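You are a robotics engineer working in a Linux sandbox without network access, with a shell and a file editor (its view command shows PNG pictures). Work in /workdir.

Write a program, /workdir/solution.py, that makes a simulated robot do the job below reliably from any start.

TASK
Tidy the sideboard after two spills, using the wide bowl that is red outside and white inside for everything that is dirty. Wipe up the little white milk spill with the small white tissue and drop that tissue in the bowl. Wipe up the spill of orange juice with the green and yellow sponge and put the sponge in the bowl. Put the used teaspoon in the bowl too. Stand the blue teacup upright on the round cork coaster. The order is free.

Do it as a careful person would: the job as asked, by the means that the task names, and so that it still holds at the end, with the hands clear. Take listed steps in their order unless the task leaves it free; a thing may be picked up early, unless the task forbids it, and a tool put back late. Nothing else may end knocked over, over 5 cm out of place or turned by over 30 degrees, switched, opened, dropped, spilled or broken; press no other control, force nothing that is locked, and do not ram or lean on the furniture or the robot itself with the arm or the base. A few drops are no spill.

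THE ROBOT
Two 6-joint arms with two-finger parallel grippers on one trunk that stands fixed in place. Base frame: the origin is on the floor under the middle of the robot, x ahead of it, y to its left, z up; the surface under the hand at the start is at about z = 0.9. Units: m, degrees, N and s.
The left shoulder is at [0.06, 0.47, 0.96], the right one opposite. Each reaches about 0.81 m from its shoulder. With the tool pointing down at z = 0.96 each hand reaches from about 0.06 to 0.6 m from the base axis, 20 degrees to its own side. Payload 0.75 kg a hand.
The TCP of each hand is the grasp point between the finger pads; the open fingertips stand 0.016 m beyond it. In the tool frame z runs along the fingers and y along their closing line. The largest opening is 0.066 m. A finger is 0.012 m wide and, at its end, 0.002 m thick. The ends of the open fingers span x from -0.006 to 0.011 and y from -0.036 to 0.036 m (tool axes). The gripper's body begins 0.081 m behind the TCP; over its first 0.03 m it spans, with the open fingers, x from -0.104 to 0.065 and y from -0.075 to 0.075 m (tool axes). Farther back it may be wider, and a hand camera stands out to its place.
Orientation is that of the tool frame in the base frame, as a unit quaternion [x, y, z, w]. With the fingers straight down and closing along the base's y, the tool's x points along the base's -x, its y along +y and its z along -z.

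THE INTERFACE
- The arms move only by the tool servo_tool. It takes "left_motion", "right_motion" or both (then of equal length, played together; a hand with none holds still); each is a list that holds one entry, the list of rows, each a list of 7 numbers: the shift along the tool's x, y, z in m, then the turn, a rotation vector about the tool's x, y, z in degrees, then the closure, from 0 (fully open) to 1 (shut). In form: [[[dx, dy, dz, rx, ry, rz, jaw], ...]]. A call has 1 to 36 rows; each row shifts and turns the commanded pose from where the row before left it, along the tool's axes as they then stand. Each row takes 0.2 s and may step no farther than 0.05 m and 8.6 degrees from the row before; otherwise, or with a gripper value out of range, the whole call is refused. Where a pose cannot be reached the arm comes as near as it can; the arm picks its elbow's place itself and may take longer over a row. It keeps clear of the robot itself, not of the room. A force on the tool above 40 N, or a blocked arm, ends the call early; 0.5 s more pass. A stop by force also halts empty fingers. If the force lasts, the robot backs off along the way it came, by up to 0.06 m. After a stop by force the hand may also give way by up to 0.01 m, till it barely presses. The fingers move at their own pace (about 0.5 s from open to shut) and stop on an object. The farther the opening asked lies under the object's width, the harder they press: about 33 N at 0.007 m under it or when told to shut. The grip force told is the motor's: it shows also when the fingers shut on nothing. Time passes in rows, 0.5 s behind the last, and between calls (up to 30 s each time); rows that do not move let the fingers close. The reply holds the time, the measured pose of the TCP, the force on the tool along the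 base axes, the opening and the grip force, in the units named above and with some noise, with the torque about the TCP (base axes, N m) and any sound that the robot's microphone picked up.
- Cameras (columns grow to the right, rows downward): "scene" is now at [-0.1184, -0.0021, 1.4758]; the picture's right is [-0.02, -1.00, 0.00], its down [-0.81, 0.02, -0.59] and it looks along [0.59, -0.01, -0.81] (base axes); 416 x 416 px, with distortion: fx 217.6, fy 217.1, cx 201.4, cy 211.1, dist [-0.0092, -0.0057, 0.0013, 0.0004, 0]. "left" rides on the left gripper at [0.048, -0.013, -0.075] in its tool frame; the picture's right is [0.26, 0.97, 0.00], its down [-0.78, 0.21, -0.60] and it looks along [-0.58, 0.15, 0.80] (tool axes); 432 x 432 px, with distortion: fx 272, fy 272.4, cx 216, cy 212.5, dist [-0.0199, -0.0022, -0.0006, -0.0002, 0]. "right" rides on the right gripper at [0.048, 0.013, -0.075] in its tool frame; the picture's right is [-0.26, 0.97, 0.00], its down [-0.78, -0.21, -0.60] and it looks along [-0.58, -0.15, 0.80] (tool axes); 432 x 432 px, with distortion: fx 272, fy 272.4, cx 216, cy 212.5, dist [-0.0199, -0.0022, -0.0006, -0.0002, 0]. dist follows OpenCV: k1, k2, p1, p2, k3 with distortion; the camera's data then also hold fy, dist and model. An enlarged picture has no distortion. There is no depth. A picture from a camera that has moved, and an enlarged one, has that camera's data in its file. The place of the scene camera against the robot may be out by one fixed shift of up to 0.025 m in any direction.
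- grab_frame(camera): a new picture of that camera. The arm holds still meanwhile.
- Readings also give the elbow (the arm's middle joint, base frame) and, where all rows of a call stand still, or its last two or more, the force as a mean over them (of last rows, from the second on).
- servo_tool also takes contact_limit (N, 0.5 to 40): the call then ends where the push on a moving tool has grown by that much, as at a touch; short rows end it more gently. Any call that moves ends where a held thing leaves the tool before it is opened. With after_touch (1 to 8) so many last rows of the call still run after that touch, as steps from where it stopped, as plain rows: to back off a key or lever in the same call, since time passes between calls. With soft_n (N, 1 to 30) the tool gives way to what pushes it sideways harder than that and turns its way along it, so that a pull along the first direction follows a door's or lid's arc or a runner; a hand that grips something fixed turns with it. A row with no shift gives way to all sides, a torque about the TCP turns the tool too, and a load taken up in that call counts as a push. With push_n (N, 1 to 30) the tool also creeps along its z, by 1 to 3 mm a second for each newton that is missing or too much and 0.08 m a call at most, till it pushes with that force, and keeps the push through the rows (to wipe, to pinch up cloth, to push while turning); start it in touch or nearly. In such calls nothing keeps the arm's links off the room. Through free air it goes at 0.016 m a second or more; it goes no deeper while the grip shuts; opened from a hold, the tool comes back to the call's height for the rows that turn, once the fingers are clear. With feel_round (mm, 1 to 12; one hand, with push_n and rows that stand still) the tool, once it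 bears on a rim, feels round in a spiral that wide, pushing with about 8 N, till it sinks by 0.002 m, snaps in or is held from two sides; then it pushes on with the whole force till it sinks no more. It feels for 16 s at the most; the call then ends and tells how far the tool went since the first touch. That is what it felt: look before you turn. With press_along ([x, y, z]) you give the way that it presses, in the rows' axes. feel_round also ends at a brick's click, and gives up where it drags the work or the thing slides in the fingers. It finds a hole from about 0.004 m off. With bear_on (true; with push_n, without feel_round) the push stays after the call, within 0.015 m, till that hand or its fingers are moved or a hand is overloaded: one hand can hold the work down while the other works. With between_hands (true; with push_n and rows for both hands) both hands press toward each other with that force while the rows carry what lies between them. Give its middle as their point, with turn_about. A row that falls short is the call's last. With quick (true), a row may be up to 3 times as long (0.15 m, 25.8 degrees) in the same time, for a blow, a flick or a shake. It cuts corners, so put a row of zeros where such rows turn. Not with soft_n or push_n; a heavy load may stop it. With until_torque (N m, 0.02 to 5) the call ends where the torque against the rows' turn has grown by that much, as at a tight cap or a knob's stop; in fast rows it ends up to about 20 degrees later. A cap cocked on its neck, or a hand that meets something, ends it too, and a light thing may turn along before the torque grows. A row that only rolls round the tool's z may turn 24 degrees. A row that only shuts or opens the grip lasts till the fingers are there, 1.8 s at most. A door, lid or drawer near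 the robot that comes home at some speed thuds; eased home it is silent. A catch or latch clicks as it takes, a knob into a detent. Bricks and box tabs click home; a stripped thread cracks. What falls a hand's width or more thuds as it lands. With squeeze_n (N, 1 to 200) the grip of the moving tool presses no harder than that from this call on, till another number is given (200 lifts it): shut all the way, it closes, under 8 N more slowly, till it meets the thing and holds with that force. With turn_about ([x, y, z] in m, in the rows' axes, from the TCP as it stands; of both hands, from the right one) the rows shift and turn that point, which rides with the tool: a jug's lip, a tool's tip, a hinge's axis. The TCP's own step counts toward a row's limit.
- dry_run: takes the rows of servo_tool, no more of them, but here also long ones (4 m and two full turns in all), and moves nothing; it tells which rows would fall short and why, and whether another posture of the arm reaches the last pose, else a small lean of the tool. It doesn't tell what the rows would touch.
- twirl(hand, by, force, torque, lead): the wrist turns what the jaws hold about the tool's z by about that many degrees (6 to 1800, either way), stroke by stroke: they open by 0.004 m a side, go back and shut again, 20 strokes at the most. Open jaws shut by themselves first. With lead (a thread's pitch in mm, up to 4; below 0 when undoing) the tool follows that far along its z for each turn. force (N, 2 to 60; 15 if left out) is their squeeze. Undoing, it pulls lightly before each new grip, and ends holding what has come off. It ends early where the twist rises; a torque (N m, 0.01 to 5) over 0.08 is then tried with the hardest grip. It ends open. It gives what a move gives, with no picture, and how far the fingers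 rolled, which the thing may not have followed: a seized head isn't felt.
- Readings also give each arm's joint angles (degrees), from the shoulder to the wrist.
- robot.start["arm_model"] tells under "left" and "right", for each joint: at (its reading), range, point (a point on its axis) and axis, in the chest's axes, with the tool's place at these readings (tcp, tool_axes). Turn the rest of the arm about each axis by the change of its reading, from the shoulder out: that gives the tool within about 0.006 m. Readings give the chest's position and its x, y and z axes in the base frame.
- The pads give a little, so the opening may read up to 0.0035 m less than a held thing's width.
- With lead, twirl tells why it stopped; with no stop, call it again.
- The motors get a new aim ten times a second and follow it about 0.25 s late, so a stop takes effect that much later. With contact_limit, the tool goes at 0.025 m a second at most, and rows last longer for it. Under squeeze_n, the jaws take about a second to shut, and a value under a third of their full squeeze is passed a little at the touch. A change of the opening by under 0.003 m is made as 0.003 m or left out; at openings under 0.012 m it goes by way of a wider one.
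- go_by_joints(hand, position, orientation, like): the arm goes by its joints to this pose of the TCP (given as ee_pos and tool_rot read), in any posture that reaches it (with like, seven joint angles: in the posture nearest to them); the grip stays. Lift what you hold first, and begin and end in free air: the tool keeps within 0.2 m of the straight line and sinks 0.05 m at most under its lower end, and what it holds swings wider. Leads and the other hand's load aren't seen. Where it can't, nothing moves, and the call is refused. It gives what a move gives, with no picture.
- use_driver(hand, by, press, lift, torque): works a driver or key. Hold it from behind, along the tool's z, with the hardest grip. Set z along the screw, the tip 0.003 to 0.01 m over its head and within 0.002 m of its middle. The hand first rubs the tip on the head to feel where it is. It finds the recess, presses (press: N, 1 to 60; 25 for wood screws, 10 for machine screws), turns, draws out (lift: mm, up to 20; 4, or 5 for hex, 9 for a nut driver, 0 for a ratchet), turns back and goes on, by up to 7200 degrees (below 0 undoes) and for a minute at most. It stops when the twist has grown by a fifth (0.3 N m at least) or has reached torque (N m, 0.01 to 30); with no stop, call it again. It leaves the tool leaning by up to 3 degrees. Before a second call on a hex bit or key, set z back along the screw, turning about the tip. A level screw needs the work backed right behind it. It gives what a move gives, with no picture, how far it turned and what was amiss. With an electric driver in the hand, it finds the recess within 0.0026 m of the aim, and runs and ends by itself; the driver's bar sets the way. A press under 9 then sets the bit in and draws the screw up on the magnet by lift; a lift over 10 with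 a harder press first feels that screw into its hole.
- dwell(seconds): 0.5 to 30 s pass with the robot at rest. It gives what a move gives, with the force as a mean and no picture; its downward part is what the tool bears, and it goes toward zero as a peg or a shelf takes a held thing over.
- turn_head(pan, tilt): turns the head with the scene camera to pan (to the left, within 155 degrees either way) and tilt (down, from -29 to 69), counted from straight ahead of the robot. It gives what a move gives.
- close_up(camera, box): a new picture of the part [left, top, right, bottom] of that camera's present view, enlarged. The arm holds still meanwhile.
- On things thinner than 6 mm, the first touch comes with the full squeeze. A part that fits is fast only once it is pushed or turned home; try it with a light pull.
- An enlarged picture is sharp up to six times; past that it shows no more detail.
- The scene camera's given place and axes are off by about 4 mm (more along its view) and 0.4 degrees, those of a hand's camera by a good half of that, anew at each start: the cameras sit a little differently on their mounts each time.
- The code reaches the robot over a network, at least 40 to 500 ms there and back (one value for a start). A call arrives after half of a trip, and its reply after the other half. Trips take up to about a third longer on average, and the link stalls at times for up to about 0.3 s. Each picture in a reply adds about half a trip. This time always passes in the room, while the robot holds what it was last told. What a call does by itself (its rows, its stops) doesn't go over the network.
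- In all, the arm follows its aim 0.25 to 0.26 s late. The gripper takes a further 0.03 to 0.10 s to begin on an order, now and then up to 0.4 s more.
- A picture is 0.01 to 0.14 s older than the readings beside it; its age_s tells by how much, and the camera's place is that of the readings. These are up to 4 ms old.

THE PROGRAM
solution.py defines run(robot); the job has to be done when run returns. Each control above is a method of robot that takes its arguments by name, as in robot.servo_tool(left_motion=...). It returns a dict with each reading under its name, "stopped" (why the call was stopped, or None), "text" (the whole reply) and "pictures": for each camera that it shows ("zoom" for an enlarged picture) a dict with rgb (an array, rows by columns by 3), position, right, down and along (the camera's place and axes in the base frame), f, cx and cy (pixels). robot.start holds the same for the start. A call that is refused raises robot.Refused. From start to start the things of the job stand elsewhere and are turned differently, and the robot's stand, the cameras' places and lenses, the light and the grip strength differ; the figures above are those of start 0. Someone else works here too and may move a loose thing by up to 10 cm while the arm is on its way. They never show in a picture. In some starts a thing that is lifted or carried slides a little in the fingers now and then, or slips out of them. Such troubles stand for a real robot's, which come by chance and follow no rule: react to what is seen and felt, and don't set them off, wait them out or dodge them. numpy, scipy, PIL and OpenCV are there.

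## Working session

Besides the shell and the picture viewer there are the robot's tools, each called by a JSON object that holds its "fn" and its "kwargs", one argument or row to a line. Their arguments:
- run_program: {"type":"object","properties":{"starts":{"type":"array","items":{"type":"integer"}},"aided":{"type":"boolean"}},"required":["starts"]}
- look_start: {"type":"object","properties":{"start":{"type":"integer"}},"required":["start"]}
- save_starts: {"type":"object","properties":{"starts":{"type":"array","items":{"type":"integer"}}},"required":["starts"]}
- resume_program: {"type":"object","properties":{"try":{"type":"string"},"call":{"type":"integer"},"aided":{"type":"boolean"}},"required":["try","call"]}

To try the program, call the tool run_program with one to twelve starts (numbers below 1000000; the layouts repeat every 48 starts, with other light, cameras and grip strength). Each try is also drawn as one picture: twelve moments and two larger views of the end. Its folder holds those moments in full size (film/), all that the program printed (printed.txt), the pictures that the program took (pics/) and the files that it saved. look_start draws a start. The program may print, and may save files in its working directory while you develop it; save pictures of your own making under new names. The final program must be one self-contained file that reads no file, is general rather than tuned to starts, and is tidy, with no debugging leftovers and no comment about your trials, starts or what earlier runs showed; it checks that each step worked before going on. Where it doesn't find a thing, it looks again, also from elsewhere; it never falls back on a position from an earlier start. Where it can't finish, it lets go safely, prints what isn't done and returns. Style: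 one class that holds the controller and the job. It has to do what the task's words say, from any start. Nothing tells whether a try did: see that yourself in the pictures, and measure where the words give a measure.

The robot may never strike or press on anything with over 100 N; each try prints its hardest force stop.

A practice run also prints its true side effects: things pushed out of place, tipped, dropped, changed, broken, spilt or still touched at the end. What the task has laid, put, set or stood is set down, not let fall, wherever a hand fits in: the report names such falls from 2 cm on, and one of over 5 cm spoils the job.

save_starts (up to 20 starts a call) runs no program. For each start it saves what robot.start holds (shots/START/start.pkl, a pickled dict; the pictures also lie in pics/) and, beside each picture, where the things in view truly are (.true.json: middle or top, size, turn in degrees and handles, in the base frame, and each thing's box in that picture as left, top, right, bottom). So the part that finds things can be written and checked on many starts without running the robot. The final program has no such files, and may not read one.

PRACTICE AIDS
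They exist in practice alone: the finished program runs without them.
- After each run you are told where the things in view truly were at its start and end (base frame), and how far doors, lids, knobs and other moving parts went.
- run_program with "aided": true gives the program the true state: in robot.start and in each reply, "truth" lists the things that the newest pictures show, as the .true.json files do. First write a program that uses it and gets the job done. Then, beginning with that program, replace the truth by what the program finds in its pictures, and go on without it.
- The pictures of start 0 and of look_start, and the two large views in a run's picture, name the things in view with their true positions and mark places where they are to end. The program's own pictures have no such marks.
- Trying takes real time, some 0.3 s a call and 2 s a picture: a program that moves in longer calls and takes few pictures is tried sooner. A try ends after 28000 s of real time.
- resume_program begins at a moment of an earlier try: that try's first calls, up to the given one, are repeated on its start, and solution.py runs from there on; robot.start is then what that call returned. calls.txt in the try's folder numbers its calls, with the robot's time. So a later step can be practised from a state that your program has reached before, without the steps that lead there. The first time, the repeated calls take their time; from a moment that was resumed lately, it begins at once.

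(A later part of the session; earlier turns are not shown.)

{"fn": "run_program", "kwargs": {
  "starts": [54,84,73,118,80,51,60,67],
  "aided": true
}}

```text
start 54: the program ran to its end; ended at 340 s after 280 calls; force stops 0; side effects: none; picture: runs/025_start54/film.png
truly, at the start (base frame, m): small tissue middle [0.409, 0.017, 0.905], its own corners [[0.348, 0.037, 0.9], [0.39, -0.051, 0.9], [0.475, -0.013, 0.906], [0.429, 0.083, 0.9]], 92% lying open; noodle bowl middle [0.37, 0.19, 0.942], turned -90.0 degrees; teaspoon middle [0.549, 0.35, 0.907], turned -26.0 degrees; sponge middle [0.339, 0.368, 0.916]; teacup middle [0.334, -0.136, 0.931], turned -165.0 degrees; coaster top [0.571, 0.19, 0.906], turned -96.0 degrees; purple towel middle [0.578, -0.468, 1.111], its own corners [[0.589, -0.206, 0.903], [0.48, -0.781, 0.906], [0.689, -0.822, 1.101], [0.701, -0.16, 1.101]], 24% lying open; spare vacuum jug middle [0.595, -0.48, 1.067], turned 107.0 degrees; spare vacuum jug middle [0.594, -0.655, 1.055], turned 107.0 degrees; coaster middle [0.571, 0.19, 0.903], turned -96.0 degrees; towel end drawer middle [0.404, -0.53, 0.748], slid to 0.0 (shut 0.0, open 0.268)
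truly, at the end (base frame, m): small tissue middle [0.383, 0.174, 0.925], its own corners [[0.39, 0.148, 0.934], [0.385, 0.163, 0.92], [0.39, 0.214, 0.914], [0.356, 0.169, 0.92]], 21% lying open; noodle bowl middle [0.366, 0.19, 0.942], turned -82.0 degrees; teaspoon middle [0.34, 0.199, 0.947], turned -22.0 degrees; sponge middle [0.369, 0.189, 0.957]; teacup middle [0.574, 0.187, 0.937], turned -112.0 degrees; coaster top [0.57, 0.19, 0.906], turned -96.0 degrees; water jug lid middle [0.552, 0.72, 1.226], turned to -0.0 degrees (shut 0.0, open 80.0); water jug middle [0.532, 0.724, 1.058], turned -11.0 degrees; spare vacuum jug middle [0.594, -0.655, 1.055], turned 107.0 degrees; wooden serving board middle [0.25, -1.02, 0.909], turned -86.0 degrees
truly, parts that move: towel end drawer slides from 0 (shut) to 268 (open) mm: 0 at the start, 0 to 0 on the way, 0 at the end; water jug lid turns from 0 (shut) to 80 (open) degrees: -0 at the start, -0 to -0 on the way, -0 at the end; jug end drawer slides from 0 (shut) to 268 (open) mm: 0 at the start, 0 to 0 on the way, 0 at the end; centre drawer slides from 0 (shut) to 268 (open) mm: 0 at the start, 0 to 0 on the way, 0 at the end

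start 84: the program ran to its end; ended at 352 s after 282 calls; force stops 0; side effects: none; picture: runs/025_start84/film.png
truly, at the start (base frame, m): small tissue middle [0.409, -0.283, 0.905], its own corners [[0.348, -0.263, 0.9], [0.39, -0.351, 0.9], [0.475, -0.313, 0.906], [0.429, -0.217, 0.9]], 92% lying open; noodle bowl middle [0.37, -0.11, 0.942], turned -90.0 degrees; teaspoon middle [0.596, 0.159, 0.907], turned -8.0 degrees; sponge middle [0.383, 0.045, 0.916]; teacup middle [0.398, -0.418, 0.931], turned -82.0 degrees; coaster top [0.605, -0.124, 0.906], turned -26.0 degrees; water jug middle [0.533, 0.423, 1.058], turned -11.0 degrees; coaster middle [0.605, -0.124, 0.903], turned -26.0 degrees; centre drawer middle [0.404, -0.289, 0.748], slid to 0.0 (shut 0.0, open 0.268)
truly, at the end (base frame, m): small tissue middle [0.365, -0.115, 0.93], its own corners [[0.341, -0.106, 0.939], [0.382, -0.141, 0.92], [0.409, -0.105, 0.924], [0.351, -0.107, 0.928]], 22% lying open; noodle bowl middle [0.366, -0.105, 0.942], turned -92.0 degrees; teaspoon middle [0.331, -0.114, 0.95], turned -12.0 degrees; sponge middle [0.374, -0.111, 0.954]; teacup middle [0.609, -0.134, 0.937], turned -55.0 degrees; coaster top [0.605, -0.124, 0.906], turned -26.0 degrees; purple towel middle [0.577, -0.768, 1.111], its own corners [[0.589, -0.506, 0.903], [0.48, -1.081, 0.906], [0.689, -1.122, 1.101], [0.701, -0.46, 1.101]], 24% lying open; spare vacuum jug middle [0.595, -0.605, 1.067], turned 107.0 degrees
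truly, parts that move: centre drawer slides from 0 (shut) to 268 (open) mm: 0 at the start, 0 to 0 on the way, 0 at the end; jug end drawer slides from 0 (shut) to 268 (open) mm: 0 at the start, 0 to 0 on the way, 0 at the end; water jug lid turns from 0 (shut) to 80 (open) degrees: -0 at the start, -0 to -0 on the way, -0 at the end

start 73: the program ran to its end; ended at 426 s after 301 calls; force stops 0; side effects: none; picture: runs/025_start73/film.png
truly, at the start (base frame, m): small tissue middle [0.409, 0.017, 0.905], its own corners [[0.348, 0.037, 0.9], [0.39, -0.051, 0.9], [0.475, -0.013, 0.906], [0.429, 0.083, 0.9]], 92% lying open; noodle bowl middle [0.36, 0.187, 0.942], turned -178.0 degrees; teaspoon middle [0.545, 0.524, 0.907], turned -45.0 degrees; sponge middle [0.344, 0.339, 0.916]; teacup middle [0.281, -0.064, 0.931], turned 82.0 degrees; coaster top [0.622, 0.238, 0.906], turned 84.0 degrees; purple towel middle [0.578, -0.468, 1.111], its own corners [[0.589, -0.206, 0.903], [0.48, -0.781, 0.906], [0.689, -0.822, 1.101], [0.701, -0.16, 1.101]], 24% lying open; spare vacuum jug middle [0.595, -0.48, 1.067], turned 107.0 degrees; spare vacuum jug middle [0.595, -0.305, 1.067], turned 107.0 degrees; spare vacuum jug middle [0.594, -0.655, 1.055], turned 107.0 degrees; water jug middle [0.532, 0.724, 1.058], turned -11.0 degrees; towel end drawer middle [0.404, -0.53, 0.748], slid to 0.0 (shut 0.0, open 0.268); jug end drawer middle [0.404, 0.555, 0.748], slid to 0.0 (shut 0.0, open 0.268)
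truly, at the end (base frame, m): small tissue middle [0.341, 0.189, 0.924], its own corners [[0.369, 0.194, 0.942], [0.329, 0.209, 0.919], [0.308, 0.183, 0.934], [0.339, 0.183, 0.922]], 18% lying open; noodle bowl middle [0.36, 0.185, 0.942], turned 179.0 degrees; teaspoon middle [0.382, 0.202, 0.947], turned -140.0 degrees; sponge middle [0.361, 0.179, 0.957]; teacup middle [0.61, 0.248, 0.937], turned 115.0 degrees; water jug lid middle [0.552, 0.72, 1.226], turned to -0.0 degrees (shut 0.0, open 80.0); water jug middle [0.532, 0.724, 1.058], turned -11.0 degrees; spare vacuum jug middle [0.594, -0.655, 1.055], turned 107.0 degrees; wooden serving board middle [0.25, -1.02, 0.909], turned -86.0 degrees
truly, parts that move: towel end drawer slides from 0 (shut) to 268 (open) mm: 0 at the start, 0 to 0 on the way, 0 at the end; jug end drawer slides from 0 (shut) to 268 (open) mm: 0 at the start, 0 to 0 on the way, 0 at the end; water jug lid turns from 0 (shut) to 80 (open) degrees: -0 at the start, -0 to -0 on the way, -0 at the end; centre drawer slides from 0 (shut) to 268 (open) mm: 0 at the start, 0 to 0 on the way, 0 at the end

start 118: the program ran to its end; ended at 534 s after 390 calls; force stops 0; side effects: none; picture: runs/025_start118/film.png
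truly, at the start (base frame, m): small tissue middle [0.409, -0.283, 0.905], its own corners [[0.348, -0.263, 0.9], [0.39, -0.351, 0.9], [0.475, -0.313, 0.906], [0.429, -0.217, 0.9]], 92% lying open; noodle bowl middle [0.37, -0.115, 0.942], turned 178.0 degrees; teaspoon middle [0.571, 0.066, 0.907], turned 68.0 degrees; sponge middle [0.319, 0.058, 0.916]; teacup middle [0.277, -0.393, 0.931], turned 113.0 degrees; coaster top [0.539, -0.096, 0.906], turned -94.0 degrees; water jug lid middle [0.552, 0.42, 1.226], turned to -0.0 degrees (shut 0.0, open 80.0); water jug middle [0.533, 0.423, 1.058], turned -11.0 degrees; coaster middle [0.539, -0.096, 0.903], turned -94.0 degrees; centre drawer middle [0.404, -0.289, 0.748], slid to 0.0 (shut 0.0, open 0.268)
truly, at the end (base frame, m): small tissue middle [0.359, -0.136, 0.911], its own corners [[0.332, -0.125, 0.921], [0.355, -0.144, 0.915], [0.369, -0.166, 0.929], [0.358, -0.123, 0.908]], 16% lying open; noodle bowl middle [0.373, -0.12, 0.942], turned -176.0 degrees; teaspoon middle [0.312, -0.111, 0.967], turned 33.0 degrees; sponge middle [0.384, -0.133, 0.945]; teacup middle [0.512, -0.083, 0.937], turned 142.0 degrees; purple towel middle [0.577, -0.768, 1.111], its own corners [[0.589, -0.506, 0.903], [0.48, -1.081, 0.906], [0.689, -1.122, 1.101], [0.701, -0.46, 1.101]], 24% lying open; spare vacuum jug middle [0.595, -0.78, 1.067], turned 107.0 degrees; water jug lid middle [0.552, 0.42, 1.226], turned to -0.0 degrees (shut 0.0, open 80.0)
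truly, parts that move: water jug lid turns from 0 (shut) to 80 (open) degrees: -0 at the start, -0 to -0 on the way, -0 at the end; centre drawer slides from 0 (shut) to 268 (open) mm: 0 at the start, 0 to 0 on the way, 0 at the end; jug end drawer slides from 0 (shut) to 268 (open) mm: 0 at the start, 0 to 0 on the way, 0 at the end

start 80: the program ran to its end; ended at 523 s after 422 calls; force stops 0; side effects: none; picture: runs/025_start80/film.png
truly, at the start (base frame, m): small tissue middle [0.459, -0.083, 0.905], its own corners [[0.398, -0.063, 0.9], [0.44, -0.151, 0.9], [0.525, -0.113, 0.906], [0.479, -0.017, 0.9]], 92% lying open; noodle bowl middle [0.386, 0.087, 0.942], turned -3.0 degrees; teaspoon middle [0.635, 0.246, 0.907], turned -114.0 degrees; sponge middle [0.431, 0.244, 0.916]; teacup middle [0.357, -0.234, 0.931], turned -146.0 degrees; coaster top [0.596, 0.081, 0.906], turned -63.0 degrees; purple towel middle [0.628, -0.568, 1.111], its own corners [[0.639, -0.306, 0.903], [0.53, -0.881, 0.906], [0.739, -0.922, 1.101], [0.751, -0.26, 1.101]], 24% lying open; spare vacuum jug middle [0.645, -0.405, 1.067], turned 107.0 degrees; spare vacuum jug middle [0.645, -0.58, 1.067], turned 107.0 degrees; coaster middle [0.596, 0.081, 0.903], turned -63.0 degrees
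truly, at the end (base frame, m): small tissue middle [0.39, 0.069, 0.928], its own corners [[0.376, 0.093, 0.928], [0.359, 0.064, 0.915], [0.389, 0.032, 0.938], [0.42, 0.092, 0.914]], 26% lying open; noodle bowl middle [0.386, 0.087, 0.942], turned -3.0 degrees; teaspoon middle [0.358, 0.085, 0.947], turned -3.0 degrees; sponge middle [0.39, 0.09, 0.96]; teacup middle [0.586, 0.077, 0.937], turned -153.0 degrees; coaster top [0.597, 0.08, 0.906], turned -63.0 degrees; water jug lid middle [0.602, 0.62, 1.226], turned to -0.0 degrees (shut 0.0, open 80.0); water jug middle [0.582, 0.624, 1.058], turned -11.0 degrees
truly, parts that move: water jug lid turns from 0 (shut) to 80 (open) degrees: -0 at the start, -0 to -0 on the way, -0 at the end; jug end drawer slides from 0 (shut) to 268 (open) mm: 0 at the start, 0 to 0 on the way, 0 at the end; centre drawer slides from 0 (shut) to 268 (open) mm: 0 at the start, 0 to 0 on the way, 0 at the end; towel end drawer slides from 0 (shut) to 268 (open) mm: 0 at the start, 0 to 0 on the way, 0 at the end

start 51: the program ran to its end; ended at 455 s after 317 calls; force stops 0; side effects: none; picture: runs/025_start51/film.png
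truly, at the start (base frame, m): small tissue middle [0.409, -0.083, 0.905], its own corners [[0.348, -0.063, 0.9], [0.39, -0.151, 0.9], [0.475, -0.113, 0.906], [0.429, -0.017, 0.9]], 92% lying open; noodle bowl middle [0.315, 0.095, 0.942], turned 96.0 degrees; teaspoon middle [0.472, 0.271, 0.907], turned 85.0 degrees; sponge middle [0.314, 0.27, 0.916]; teacup middle [0.395, -0.236, 0.931], turned -74.0 degrees; coaster top [0.575, 0.143, 0.906], turned 74.0 degrees; purple towel middle [0.578, -0.568, 1.111], its own corners [[0.589, -0.306, 0.903], [0.48, -0.881, 0.906], [0.689, -0.922, 1.101], [0.701, -0.26, 1.101]], 24% lying open; spare vacuum jug middle [0.595, -0.405, 1.067], turned 107.0 degrees; spare vacuum jug middle [0.595, -0.58, 1.067], turned 107.0 degrees; coaster middle [0.575, 0.143, 0.903], turned 74.0 degrees; spare vacuum jug middle [0.594, -0.755, 1.055], turned 107.0 degrees
truly, at the end (base frame, m): small tissue middle [0.312, 0.073, 0.916], its own corners [[0.293, 0.088, 0.915], [0.293, 0.057, 0.926], [0.343, 0.074, 0.915], [0.319, 0.088, 0.932]], 15% lying open; noodle bowl middle [0.315, 0.095, 0.942], turned 96.0 degrees; teaspoon middle [0.348, 0.098, 0.949], turned 178.0 degrees; sponge middle [0.317, 0.098, 0.956]; teacup middle [0.579, 0.137, 0.937], turned -42.0 degrees; water jug lid middle [0.552, 0.62, 1.226], turned to -0.0 degrees (shut 0.0, open 80.0); water jug middle [0.532, 0.624, 1.058], turned -11.0 degrees; purple towel middle [0.578, -0.568, 1.111], its own corners [[0.589, -0.306, 0.903], [0.48, -0.881, 0.906], [0.689, -0.922, 1.101], [0.701, -0.26, 1.101]], 24% lying open
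truly, parts that move: water jug lid turns from 0 (shut) to 80 (open) degrees: -0 at the start, -0 to -0 on the way, -0 at the end; jug end drawer slides from 0 (shut) to 268 (open) mm: 0 at the start, 0 to 0 on the way, 0 at the end; centre drawer slides from 0 (shut) to 268 (open) mm: 0 at the start, 0 to 0 on the way, 0 at the end

start 60: the program ran to its end; ended at 446 s after 294 calls; force stops 0; side effects: none; picture: runs/025_start60/film.png
truly, at the start (base frame, m): small tissue middle [0.409, -0.133, 0.905], its own corners [[0.348, -0.113, 0.9], [0.39, -0.201, 0.9], [0.475, -0.163, 0.906], [0.429, -0.067, 0.9]], 92% lying open; noodle bowl middle [0.37, 0.04, 0.942], turned -90.0 degrees; teaspoon middle [0.568, 0.352, 0.907], turned -98.0 degrees; sponge middle [0.339, 0.209, 0.916]; teacup middle [0.284, -0.148, 0.931], turned 97.0 degrees; coaster top [0.561, 0.074, 0.906], turned -112.0 degrees; spare vacuum jug middle [0.595, -0.455, 1.067], turned 107.0 degrees; purple towel middle [0.578, -0.618, 1.111], its own corners [[0.589, -0.356, 0.903], [0.48, -0.931, 0.906], [0.689, -0.972, 1.101], [0.701, -0.31, 1.101]], 24% lying open; spare vacuum jug middle [0.595, -0.63, 1.067], turned 107.0 degrees; coaster middle [0.561, 0.074, 0.903], turned -112.0 degrees; spare vacuum jug middle [0.594, -0.805, 1.055], turned 107.0 degrees
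truly, at the end (base frame, m): small tissue middle [0.375, 0.037, 0.93], its own corners [[0.351, 0.03, 0.912], [0.394, 0.02, 0.909], [0.391, 0.05, 0.945], [0.362, 0.053, 0.916]], 13% lying open; noodle bowl middle [0.37, 0.04, 0.942], turned -90.0 degrees; teaspoon middle [0.397, 0.029, 0.948], turned 146.0 degrees; sponge middle [0.371, 0.04, 0.957]; teacup middle [0.56, 0.087, 0.937], turned 88.0 degrees; water jug lid middle [0.552, 0.57, 1.226], turned to -0.0 degrees (shut 0.0, open 80.0); water jug middle [0.532, 0.574, 1.058], turned -11.0 degrees; purple towel middle [0.578, -0.618, 1.111], its own corners [[0.589, -0.356, 0.903], [0.48, -0.931, 0.906], [0.689, -0.972, 1.101], [0.701, -0.31, 1.101]], 24% lying open; spare vacuum jug middle [0.595, -0.63, 1.067], turned 107.0 degrees
truly, parts that move: water jug lid turns from 0 (shut) to 80 (open) degrees: -0 at the start, -0 to -0 on the way, -0 at the end; jug end drawer slides from 0 (shut) to 268 (open) mm: 0 at the start, 0 to 0 on the way, 0 at the end; centre drawer slides from 0 (shut) to 268 (open) mm: 0 at the start, 0 to 0 on the way, 0 at the end

start 67: the program ran to its end; ended at 360 s after 282 calls; force stops 0; side effects: sponge was let fall 4 cm into its place; picture: runs/025_start67/film.png
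truly, at the start (base frame, m): small tissue middle [0.409, -0.133, 0.905], its own corners [[0.348, -0.113, 0.9], [0.39, -0.201, 0.9], [0.475, -0.163, 0.906], [0.429, -0.067, 0.9]], 92% lying open; noodle bowl middle [0.348, 0.042, 0.942], turned -95.0 degrees; teaspoon middle [0.548, 0.35, 0.907], turned -156.0 degrees; sponge middle [0.399, 0.21, 0.916]; teacup middle [0.276, -0.186, 0.931], turned -83.0 degrees; coaster top [0.56, 0.115, 0.906], turned 101.0 degrees; spare vacuum jug middle [0.595, -0.455, 1.067], turned 107.0 degrees; purple towel middle [0.578, -0.618, 1.111], its own corners [[0.589, -0.356, 0.903], [0.48, -0.931, 0.906], [0.689, -0.972, 1.101], [0.701, -0.31, 1.101]], 24% lying open; spare vacuum jug middle [0.595, -0.63, 1.067], turned 107.0 degrees; coaster middle [0.56, 0.115, 0.903], turned 101.0 degrees; spare vacuum jug middle [0.594, -0.805, 1.055], turned 107.0 degrees; water jug lid middle [0.552, 0.57, 1.226], turned to -0.0 degrees (shut 0.0, open 80.0)
truly, at the end (base frame, m): small tissue middle [0.341, 0.034, 0.928], its own corners [[0.336, 0.027, 0.908], [0.327, 0.025, 0.948], [0.377, 0.008, 0.927], [0.332, 0.052, 0.908]], 20% lying open; noodle bowl middle [0.348, 0.042, 0.942], turned -95.0 degrees; teaspoon middle [0.337, 0.016, 0.947], turned 64.0 degrees; sponge middle [0.345, 0.083, 0.967]; teacup middle [0.569, 0.11, 0.937], turned -45.0 degrees; water jug lid middle [0.552, 0.57, 1.226], turned to -0.0 degrees (shut 0.0, open 80.0); water jug middle [0.532, 0.574, 1.058], turned -11.0 degrees; purple towel middle [0.578, -0.618, 1.111], its own corners [[0.589, -0.356, 0.903], [0.48, -0.931, 0.906], [0.689, -0.972, 1.101], [0.701, -0.31, 1.101]], 24% lying open; spare vacuum jug middle [0.595, -0.63, 1.067],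 turned 107.0 degrees
truly, parts that move: water jug lid turns from 0 (shut) to 80 (open) degrees: -0 at the start, -0 to -0 on the way, -0 at the end; jug end drawer slides from 0 (shut) to 268 (open) mm: 0 at the start, 0 to 0 on the way, 0 at the end; centre drawer slides from 0 (shut) to 268 (open) mm: 0 at the start, 0 to 0 on the way, 0 at the end
```

```bash
cd /workdir; ls; ls runs | tail; wc -l src/*; for d in runs/025*; do echo == $d; done; ls runs/025* | head -30
```

```text
__pycache__
build.sh
clean.py
exp
pics
runs
shots
solution.py
src
start0
tools
view
023_start84
024_start73
025_start118
025_start51
025_start54
025_start60
025_start67
025_start73
025_start80
025_start84
   96 src/a_head.py
  312 src/b_arm.py
  254 src/c_vision.py
  132 src/d_things.py
  187 src/e_look.py
  436 src/f_job.py
 1417 total
== runs/025_start118
== runs/025_start51
== runs/025_start54
== runs/025_start60
== runs/025_start67
== runs/025_start73
== runs/025_start80
== runs/025_start84
runs/025_start118:
calls.txt
film
film.png
log.txt
moves.txt
pics
printed.txt
solution.py
views.pkl

runs/025_start51:
calls.txt
film
film.png
log.txt
moves.txt
pics
printed.txt
solution.py
views.pkl

runs/025_start54:
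calls.txt
film
film.png
log.txt
moves.txt
pics
printed.txt
```

```bash
cd /workdir; cat src/a_head.py src/b_arm.py
```

```text
"""Tidies the sideboard after two spills.

The head camera finds the things, the hand cameras calibrate each arm against them, and every
grasp, stroke and path is chosen by its reach and clearance in a model of the sideboard.

A pose is [x, y, z, heading, roll, lean] of the true TCP. With no roll or lean the fingers point
down and the hand camera looks along the heading. Roll tips the fingers to the left, lean forward.
"""
from contextlib import suppress
from itertools import product
from types import SimpleNamespace

import cv2
import numpy as np
from scipy import ndimage
from scipy.linalg import circulant
from scipy.optimize import least_squares
from scipy.spatial.transform import Rotation

TABLE = 0.9
TABLE_DEPTH = 0.45
UP = np.array([0.0, 0.0, 1.0])
NOWHERE = np.full(3, np.inf)
DEG = np.pi / 180
COMPASS = np.arange(0, 360, 10) * DEG

SHOULDER = {"left": np.array([0.06, 0.47, 0.96]), "right": np.array([0.06, -0.47, 0.96])}
UPPER_ARM, FOREARM, HAND, FINGERTIP, SPAN = 0.306, 0.3, 0.2, 0.016, 0.066
REST = {"left": np.array([0.17, 0.66, 1.16, 60 * DEG, 0, 0]),
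        "right": np.array([0.17, -0.66, 1.16, -60 * DEG, 0, 0])}
DOWN = Rotation.from_quat([0, 1, 0, 0])
# Balls (x, y, z, radius) in the tool frame that cover one shut finger and the rest of the hand.
FINGER_BALLS = np.array([[0.002, 0.001, 0.009, 0.007], [0.002, 0.004, -0.004, 0.01],
                         [0, 0.008, -0.02, 0.013], [0, 0.013, -0.04, 0.017], [0, 0.017, -0.062, 0.02]])
HAND_BALLS = np.array([[0, -0.052, -0.103, 0.03], [0, 0.052, -0.103, 0.03], [0, 0, -0.11, 0.038],
                       [0.051, 0, -0.08, 0.03], [-0.078, 0, -0.107, 0.034],
                       [0, 0, -0.155, 0.045], [0, 0, -0.2, 0.045]])

# Level outlines that can be fitted: colour, height, half length, half width, corner radius.
SHAPES = {"bowl": ("white", 0.985, 0.0942, 0.0942, 0.0942),
          "cup": ("pale", 0.962, 0.0432, 0.0432, 0.0432),
          "coaster": ("orange", 0.905, 0.05, 0.05, 0.05),
          "sponge": ("green", 0.93, 0.0487, 0.0337, 0.01)}
# The bowl's wall from foot to rim (out, up), and the radius and height of the other things.
BOWL_WALL = np.array([0.065, 0.077])
BULK = {"cup": (0.044, 0.065), "coaster": (0.05, 0.006), "sponge": (0.052, 0.032),
        "tissue": (0.05, 0.012), "spoon": (0.05, 0.012)}
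# White things in the warm light of the room, with no colour cast.
WHITE = np.array([1.04, 1.01, 0.95])
JUG_RADIUS, JUG_REACH = 0.064, 0.115
# The spoon's handle from its end to its neck: the way from the spoon's middle, half the width, the height.
SPOON_HANDLE = np.array([[-0.066, 0.0045, 0.001], [-0.05, 0.0042, 0.001], [-0.02, 0.0037, 0.006], [0, 0.0029, 0.01],
                         [0.018, 0.0021, 0.013]])
# How far behind its middle the spoon is held, and how well a place matches one that is likely or sure.
SPOON_GRIP, SPOON_LIKELY, SPOON_SURE = 0.012, 0.25, 0.32
LEAD_LIMIT = np.repeat([0.035, 5 * DEG], 3)
# The wrist is never sent farther than this from the shoulder.
FULL_STRETCH = 0.593
# Shut jaws hold something while they stay open by more than this.
HELD_OPENING = 0.0005
# A pose or a path that strains the arm or crowds a thing more than this is not used.
TOO_TIGHT = 60
# The strain that is accepted to spare the cup a stop on its way.
RELAY_PRICE = 22
# How large the errors may be: of the six joints, of a whole arm, and of one hand-camera view.
ARM_SPREAD = np.r_[np.array([0.7, 0.9, 1.1, 2.5, 2.5, 2.5, 0.3, 0.3, 0.3]) * DEG, 0.002, 0.002, 0.003]
VIEW_SPREAD = np.repeat([0.3 * DEG, 0.002], 3)
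# How much larger or smaller than its shape a thing may look to a camera.
OUTLINE_SPREAD = 0.0008
# The top-down chart of the sideboard: its first cell, cell size and number of cells in x and y.
CHART_ORIGIN, CELL, CHART_SIZE = np.array([0.12, -0.9]), 0.0015, (520, 1300)


class SideboardJob:
    """The controller of both arms and the job that they do."""

    def __init__(self, robot):
        self.robot = robot
        self.state = dict(robot.start)
        self.errors = {"scene": np.zeros(6), "left": np.zeros(12), "right": np.zeros(12)}
        self.level = {side: 0.0 for side in SHOULDER}
        self.command = {side: self.reading(side) for side in SHOULDER}
        self.lead = {side: np.zeros(6) for side in SHOULDER}
        self.jaw = {side: 1 - min(self.state[side + "_opening"] / SPAN, 1) for side in SHOULDER}
        self.load = {side: None for side in SHOULDER}
        self.front, self.back, self.tall, self.jugs = 0.2, 0.75, np.ones(CHART_SIZE), []
        self.whites, self.scene, self.wide = {}, None, None
        self.things, self.seen, self.spills, self.handles = {}, set(), {}, []
        self.sightings, self.marks = [], {}
        self.handled, self.wiped, self.binned, self.troubles = set(), set(), set(), {}

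    def call(self, control, **arguments):
        reply = getattr(self.robot, control)(**arguments)
        self.state.update(reply)
        return reply

    # ------------------------------------------------------------------ geometry of the arms

    @staticmethod
    def toward(heading):
        return np.stack([np.cos(heading), np.sin(heading), np.zeros_like(heading, float)], -1)

    @staticmethod
    def apart(first, second):
        """The distance of two places, seen from above."""
        return np.linalg.norm(np.subtract(first[:2], second[:2]))

    @staticmethod
    def grid(*degrees):
        """All combinations of these angles in radians, one row for each kind of angle."""
        return np.array(list(product(*degrees))).T * DEG

    @staticmethod
    def wrap(angle):
        return (angle + np.pi) % (2 * np.pi) - np.pi

    @staticmethod
    def bearing(side, points):
        """The direction from the shoulder to each point."""
        offset = np.asarray(points)[..., :2] - SHOULDER[side][:2]
        return np.arctan2(offset[..., 1], offset[..., 0])

    @staticmethod
    def frame(poses):
        """The tool's rotation at each pose."""
        return Rotation.from_euler("ZXY", np.asarray(poses, float)[..., 3:] * [1, 1, -1]) * DOWN

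    @staticmethod
    def pose_of(position, turn):
        return np.r_[position, (turn * DOWN.inv()).as_euler("ZXY") * [1, 1, -1]]

    @staticmethod
    def shifted(poses, offset):
        poses = np.array(poses, float)
        poses[..., :3] += offset
        return poses

    def placing(self, point, target, angles):
        """The poses with these angles that bring a point of the tool frame to the target."""
        angles = np.atleast_2d(angles)
        return np.c_[target - self.frame(np.c_[0 * angles, angles]).apply(point), angles]

    def leaning_out(self, side, target, headings, tilts):
        """Heading, roll and lean for each heading and each tilt of the fingers away from the shoulder."""
        heading, tilt = np.array(list(product(headings, tilts))).T
        away = self.bearing(side, target) - heading
        return np.c_[heading, np.arctan(np.tan(tilt) * np.sin(away)), np.arcsin(np.sin(tilt) * np.cos(away))]

    @staticmethod
    def linkage(side, position, turn):
        """The elbow, the wrist and the six joint axes that bring the tool there."""
        fingers = turn.apply(UP)
        wrist = position - HAND * fingers
        span = wrist - SHOULDER[side]
        distance = np.linalg.norm(span, axis=-1, keepdims=True)
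        hinge = np.cross(UP, span)
        hinge /= np.linalg.norm(hinge, axis=-1, keepdims=True)
        along = np.minimum((UPPER_ARM ** 2 - FOREARM ** 2 + distance ** 2) / (2 * distance), UPPER_ARM)
        rise = np.sqrt(UPPER_ARM ** 2 - along ** 2)
        elbow = SHOULDER[side] + (along * span + rise * np.cross(span, hinge)) / distance
        forearm = (wrist - elbow) / np.linalg.norm(wrist - elbow, axis=-1, keepdims=True)
        bend = np.cross(forearm, fingers)
        bend /= np.linalg.norm(bend, axis=-1, keepdims=True) + 1e-9
        return elbow, wrist, (UP, hinge, hinge, forearm, bend, fingers)

    def error_basis(self, side, position, turn):
        """How the tool turns and shifts with an offset of each joint, and with a fixed error."""
        elbow, wrist, axes = self.linkage(side, position, turn)
        pivots = (SHOULDER[side], SHOULDER[side], elbow, wrist, wrist, wrist)
        return np.c_[np.array([np.r_[a, np.cross(a, position - p)] for a, p in zip(axes, pivots)]).T, np.eye(6)]

    def reading(self, side):
        return np.array(self.state[side + "_ee_pos"]), Rotation.from_quat(self.state[side + "_tool_rot"])

    def error(self, side, position, turn):
        """How the true tool is turned and shifted there, by the calibration and by the last touch of the top."""
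        return self.error_basis(side, position, turn) @ self.errors[side] + np.r_[np.zeros(5), self.level[side]]

    def pose(self, side):
        """Where the tool truly is."""
        position, turn = self.reading(side)
        error = self.error(side, position, turn)
        return self.pose_of(position + error[3:], Rotation.from_rotvec(error[:3]) * turn)

    def balls(self, side, poses, opening, load=None):
        """Centres and radii of balls that cover the fingers, a load, the hand and the arm."""
        poses = np.atleast_2d(poses)
        turn = self.frame(poses)
        finger = FINGER_BALLS + [0, opening / 2, 0, 0]
        tool = np.r_[finger, finger * [1, -1, 1, 1], load.balls if load else np.empty((0, 4)), HAND_BALLS]
        elbow, wrist, _ = self.linkage(side, poses[:, :3], turn)
        share = np.linspace(0.15, 1, 6)[:, None]
        centres = np.concatenate([poses[:, None, :3] + np.einsum("nij,kj->nki", turn.as_matrix(), tool[:, :3]),
                                  wrist[:, None] + share * (elbow - wrist)[:, None],
                                  elbow[:, None] + share * (SHOULDER[side] - elbow)[:, None]], 1)
        return centres, np.r_[tool[:, 3], np.full(12, 0.04)]

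    # ------------------------------------------------------------------ reach and clearance

    def gaps(self, centres, radii, ignore):
        """For each obstacle, how far each ball is from it."""
        flat, z = centres[..., :2], centres[..., 2]

        def column(place, radius, top):
            out, over = np.linalg.norm(flat - place, axis=-1) - radius, z - top
            return np.hypot(np.maximum(out, 0), np.maximum(over, 0)) + np.minimum(np.maximum(out, over), 0) - radii

        yield self.sample(self.tall, flat) - radii
        for jug in self.jugs:
            yield column(jug, np.where(z > TABLE + 0.07, JUG_REACH, JUG_RADIUS), TABLE + 0.34)
        for name, spot in self.things.items():
            if name in ignore:
                continue
            if name == "bowl":
                wall = np.stack([np.linalg.norm(flat - spot[:2], axis=-1) - 0.03, z - TABLE - 0.008], -1)
                share = np.clip(wall @ BOWL_WALL / (BOWL_WALL @ BOWL_WALL), 0, 1)
                yield np.linalg.norm(wall - share[..., None] * BOWL_WALL, axis=-1) - radii
            else:
                yield column(spot[:2], BULK[name][0], TABLE + BULK[name][1])
        if "cup" in self.things and "handle" not in ignore:
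            for handle in self.handles:
                yield column(self.things["cup"][:2] + 0.057 * self.toward(handle)[:2], 0.012, TABLE + 0.058)

    def strain(self, side, poses, opening, load=None, ignore=(), margin=0.02):
        """How awkward each pose is: near the arm's limits, or near something."""
        poses = np.atleast_2d(poses)
        turn = self.frame(poses)
        read = Rotation.from_rotvec(-self.error(side, *self.reading(side))[:3]) * turn
        elbow, wrist, (_, hinge, _, forearm, bend, fingers) = self.linkage(side, poses[:, :3], read)

        def angle(a, b):
            return np.arccos(np.clip((a * b).sum(-1), -1, 1)) / DEG

        distance, pitch = np.linalg.norm(wrist - SHOULDER[side], axis=1), angle(forearm, fingers)
        excess = [(distance - 0.545) / 0.008, (distance - 0.578) / 0.0015, (0.2 - distance) / 0.01,
                  (pitch - 114) / 1.2, (28 - pitch) / 2.2,
                  (angle(hinge, bend) - 90) / 6, (angle(bend, read.apply([0, 1, 0])) - 150) / 2.5,
                  (angle(UP, (elbow - SHOULDER[side]) / UPPER_ARM) - 73) / 0.8]
        centres, radii = self.balls(side, poses, opening, load)
        body = -12 - len(HAND_BALLS)
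        for gap in self.gaps(centres, radii, ignore):
            excess += [(margin - gap.min(1)) / margin * 5, (0.008 - gap[:, body:].min(1)) / 0.0015]
        excess.append((0.015 - (centres[:, body:, 2] - radii[body:] - TABLE).min(1)) / 0.003)
        return (np.maximum(excess, 0) ** 2).sum(0)

    def path(self, side, stops, count):
        """Poses along the stops, swinging round the shoulder, with that many to each leg."""
        polar = np.array(stops, float)
        bearings = self.bearing(side, polar)
        polar[:, 0] = np.linalg.norm(polar[:, :2] - SHOULDER[side][:2], axis=1)
        polar[:, 1], polar[:, 3] = bearings, self.wrap(polar[:, 3] - bearings)
        steps = np.linspace(0, len(polar) - 1, count * (len(polar) - 1) + 1)
        radius, bearing, z, yaw, roll, lean = (np.interp(steps, np.arange(len(polar)), c) for c in polar.T)
        return np.c_[SHOULDER[side][0] + radius * np.cos(bearing), SHOULDER[side][1] + radius * np.sin(bearing),
                     z, bearing + yaw, roll, lean]

    def route(self, side, goal, opening, ignore):
        """The stops of a short, low and clear way to the goal."""
        ends = np.array([self.pose(side), goal])
        bearings = self.bearing(side, ends)
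        radii = np.linalg.norm(ends[:, :2] - SHOULDER[side][:2], axis=1)
        load, ways = self.load[side], []
        turns = [(0, 1), (0, 0), (1, 1)]
        for radius, rise, turn in product((None, 0.22, 0.3, 0.38, 0.46, 0.54), (0, 0.04, 0.08, 0.13, 0.2), turns):
            vias = ends[list(turn)]
            vias[:, 3] += bearings - bearings[list(turn)]
            reach = radii if radius is None else np.full(2, radius)
            vias[:, :2] = SHOULDER[side][:2] + reach[:, None] * np.c_[np.cos(bearings), np.sin(bearings)]
            vias[:, 2] = np.maximum(ends[:, 2].min() + rise, ends[:, 2] if not load else 0)
            ways.append(np.array([ends[0], *vias, ends[1]]))
            if not (load and load.name == "cup"):
                ways.append(ways[-1] * [[1] * 6, [1] * 4 + [0] * 2, [1] * 4 + [0] * 2, [1] * 6])
        paths = np.array([self.path(side, way, 14) for way in ways])
        strain = self.strain(side, paths.reshape(-1, 6), opening, load, ignore, 0.035).reshape(len(ways), -1)
        steps = np.linalg.norm(np.diff(paths[..., :3], axis=1), axis=2) + 0.002
        aloft = (paths[:, 1:, 2] - TABLE) * 40 + np.maximum(self.front + 0.07 - paths[:, 1:, 0], 0) * 600
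        cost = (steps * (8 + 4 * strain[:, 1:] + (aloft if load else 0))).sum(1) + strain.max(1)
        best = cost.argmin()
        if strain[best].max() > TOO_TIGHT + strain[best, [0, -1]].max():
            raise RuntimeError("there is no clear way for the %s arm" % side)
        return ways[best]

    # ------------------------------------------------------------------ motion

    def follow(self, side, poses):
        """Sends the tool through the poses, led by what makes up for the joints' lag.

        Tells whether it went all the way; raises where the load is lost or the arm meets something.
        """
        position, turn = self.command[side]
        rows, reached = [], []
        for pose in poses:
            error = self.error(side, pose[:3], self.frame(pose))
            aim = Rotation.from_rotvec(self.lead[side][3:] - error[:3]) * self.frame(pose)
            span = pose[:3] - error[3:] + self.lead[side][:3] - aim.apply(HAND * UP) - SHOULDER[side]
            span *= min(FULL_STRETCH / np.linalg.norm(span), 1)
            shift, twist = SHOULDER[side] + span + aim.apply(HAND * UP) - position, (turn.inv() * aim).as_rotvec()
            parts = int(max(np.linalg.norm(shift) / 0.045, np.linalg.norm(twist) / (8 * DEG))) + 1
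            for _ in range(parts):
                rows.append(np.r_[turn.inv().apply(shift / parts), twist / parts / DEG, self.jaw[side]].tolist())
                position, turn = position + shift / parts, turn * Rotation.from_rotvec(twist / parts)
                reached.append((position, turn))
        for first in range(0, len(rows), 36):
            reply = self.call("servo_tool", **{side + "_motion": [rows[first:first + 36]]})
            self.command[side] = reached[:first + 36][-1]
            cut_short = reply["stopped"] or "out of reach" in reply["text"]
            if cut_short:
                self.command[side], self.lead[side] = self.reading(side), np.zeros(6)
                break
        load = self.load[side]
        if load and not self.holds(side):
            self.unload(side)
            raise RuntimeError("the %s slipped out of the hand" % load.name)
        if reply["stopped"] and "held thing" not in reply["stopped"]:
            raise RuntimeError("the %s arm met something" % side)
        return not cut_short

    def sweep(self, side, poses, pace):
        """Follows a line of poses at that many metres a row, and takes it up again after a false alarm."""
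        poses = np.array(poses, float)
        poses[:, 3] = np.unwrap(poses[:, 3])
        steps = np.diff(poses, axis=0)
        rows = np.maximum(np.linalg.norm(steps[:, :3], axis=1) / pace, np.linalg.norm(steps[:, 3:], axis=1) / (6 * DEG))
        rows = np.r_[0, np.cumsum(rows + 1e-6)]
        marks = np.linspace(0, rows[-1], int(rows[-1]) + 2)[1:]
        poses = np.array([np.interp(marks, rows, column) for column in poses.T]).T
        for _ in range(6):
            if self.follow(side, poses):
                return
            poses = poses[np.linalg.norm(self.miss(side, poses) * [1, 1, 1, 0.1, 0.1, 0.1], axis=1).argmin():]
        raise RuntimeError("the %s arm keeps stopping" % side)

    def miss(self, side, poses):
        """The shift and the turn from the tool to these poses."""
        now = self.pose(side)
        return np.concatenate([poses[..., :3] - now[:3], (self.frame(poses) * self.frame(now).inv()).as_rotvec()], -1)

    def settle(self, side, pose, axes=(1, 1, 1), tries=2):
        """Leads the command on until the tool is at the pose, along the given axes."""
        for _ in range(tries):
            miss = self.miss(side, pose) * [*axes, 1, 1, 1]
            if np.linalg.norm(miss[:3]) < 0.002:
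                break
            self.lead[side] = np.clip(self.lead[side] + miss, -LEAD_LIMIT, LEAD_LIMIT)
            self.follow(side, [pose])

    def line(self, side, goal, pace=0.015):
        self.sweep(side, [self.pose(side), goal], pace)

    def travel(self, side, goal, ignore=()):
        opening = max(self.state[side + "_opening"], SPAN * (1 - self.jaw[side]))
        stops = self.route(side, goal, opening, ignore)
        self.lead[side] = np.zeros(6)
        self.sweep(side, self.path(side, stops, 12), 0.025 if self.load[side] else 0.04)

    def descend(self, side, goal, feel=0.0):
        """Comes straight down to the goal, or up to feel further, and rests lightly on what it meets.

        The joints' friction makes the tool trail its command and shows as a force; a touch adds to both.
        """
        self.settle(side, self.shifted(goal, (self.pose(side)[2] - goal[2]) * UP), (1, 1, 0), 1)
        aim = self.shifted(goal, min(0.012 + feel / 2, self.pose(side)[2] - goal[2]) * UP)
        self.line(side, aim, 0.01)
        lag = max(self.pose(side)[2] - aim[2] - self.lead[side][2], 0.004)
        friction = np.clip(self.state[side + "_wrist_force"][2], 7, 12)
        for _ in range(15):
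            if self.pose(side)[2] < goal[2] - feel + 0.001:
                self.lead[side][2] += aim[2] - self.pose(side)[2]
                return
            aim[2] -= min(0.005, self.pose(side)[2] - goal[2] + feel + 0.001)
            lead = self.lead[side] + self.miss(side, aim) * [0.5, 0.5, 0, 0.5, 0.5, 0.5]
            self.lead[side] = np.clip(lead, -LEAD_LIMIT, LEAD_LIMIT)
            self.follow(side, [aim])
            if (self.pose(side)[2] - aim[2] - self.lead[side][2] > lag + 0.007
                    or self.state[side + "_wrist_force"][2] > friction + 9):
                break
        self.lead[side][2] = 0.0
        self.follow(side, [self.shifted(aim, (self.pose(side)[2] - aim[2]) * UP)])

    def touch(self, side, pose):
        """Sets the fingertips on the top, which they should meet at this pose, and learns their height from it."""
        self.descend(side, pose, feel=0.014)
        error = pose[2] + 0.001 - self.pose(side)[2]
        if error + self.level[side] < -0.016:
            raise RuntimeError("the %s hand came down on something" % side)
        self.level[side] = np.clip(self.level[side] + error, -0.012, 0.012)

    def grip(self, side, jaw, **options):
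        self.jaw[side] = jaw
        self.call("servo_tool", **{side + "_motion": [[[0, 0, 0, 0, 0, 0, jaw]] * 4]}, **options)

    def holds(self, side):
        return self.state[side + "_opening"] > HELD_OPENING

    def lift(self, side, height):
        """Raises the tool, and draws it back where the arm is at full stretch."""
        now = self.pose(side)
        back = -self.toward(self.bearing(side, now))
        ways = np.array([self.shifted(now, height * UP + k * back) for k in (0, 0.02, 0.04, 0.07)])
        load = self.load[side]
        strain = self.strain(side, ways, self.state[side + "_opening"], load, ("cup", "handle", "coaster"))
        self.lead[side] = np.r_[self.lead[side][:2], 0.005, self.lead[side][3:]]
        self.sweep(side, [now, self.shifted(now, 0.4 * height * UP), ways[(strain + np.arange(4)).argmin()]], 0.012)

    def rest(self, side):
        if np.linalg.norm(self.miss(side, REST[side])[:3]) > 0.04:
            self.travel(side, REST[side])
```

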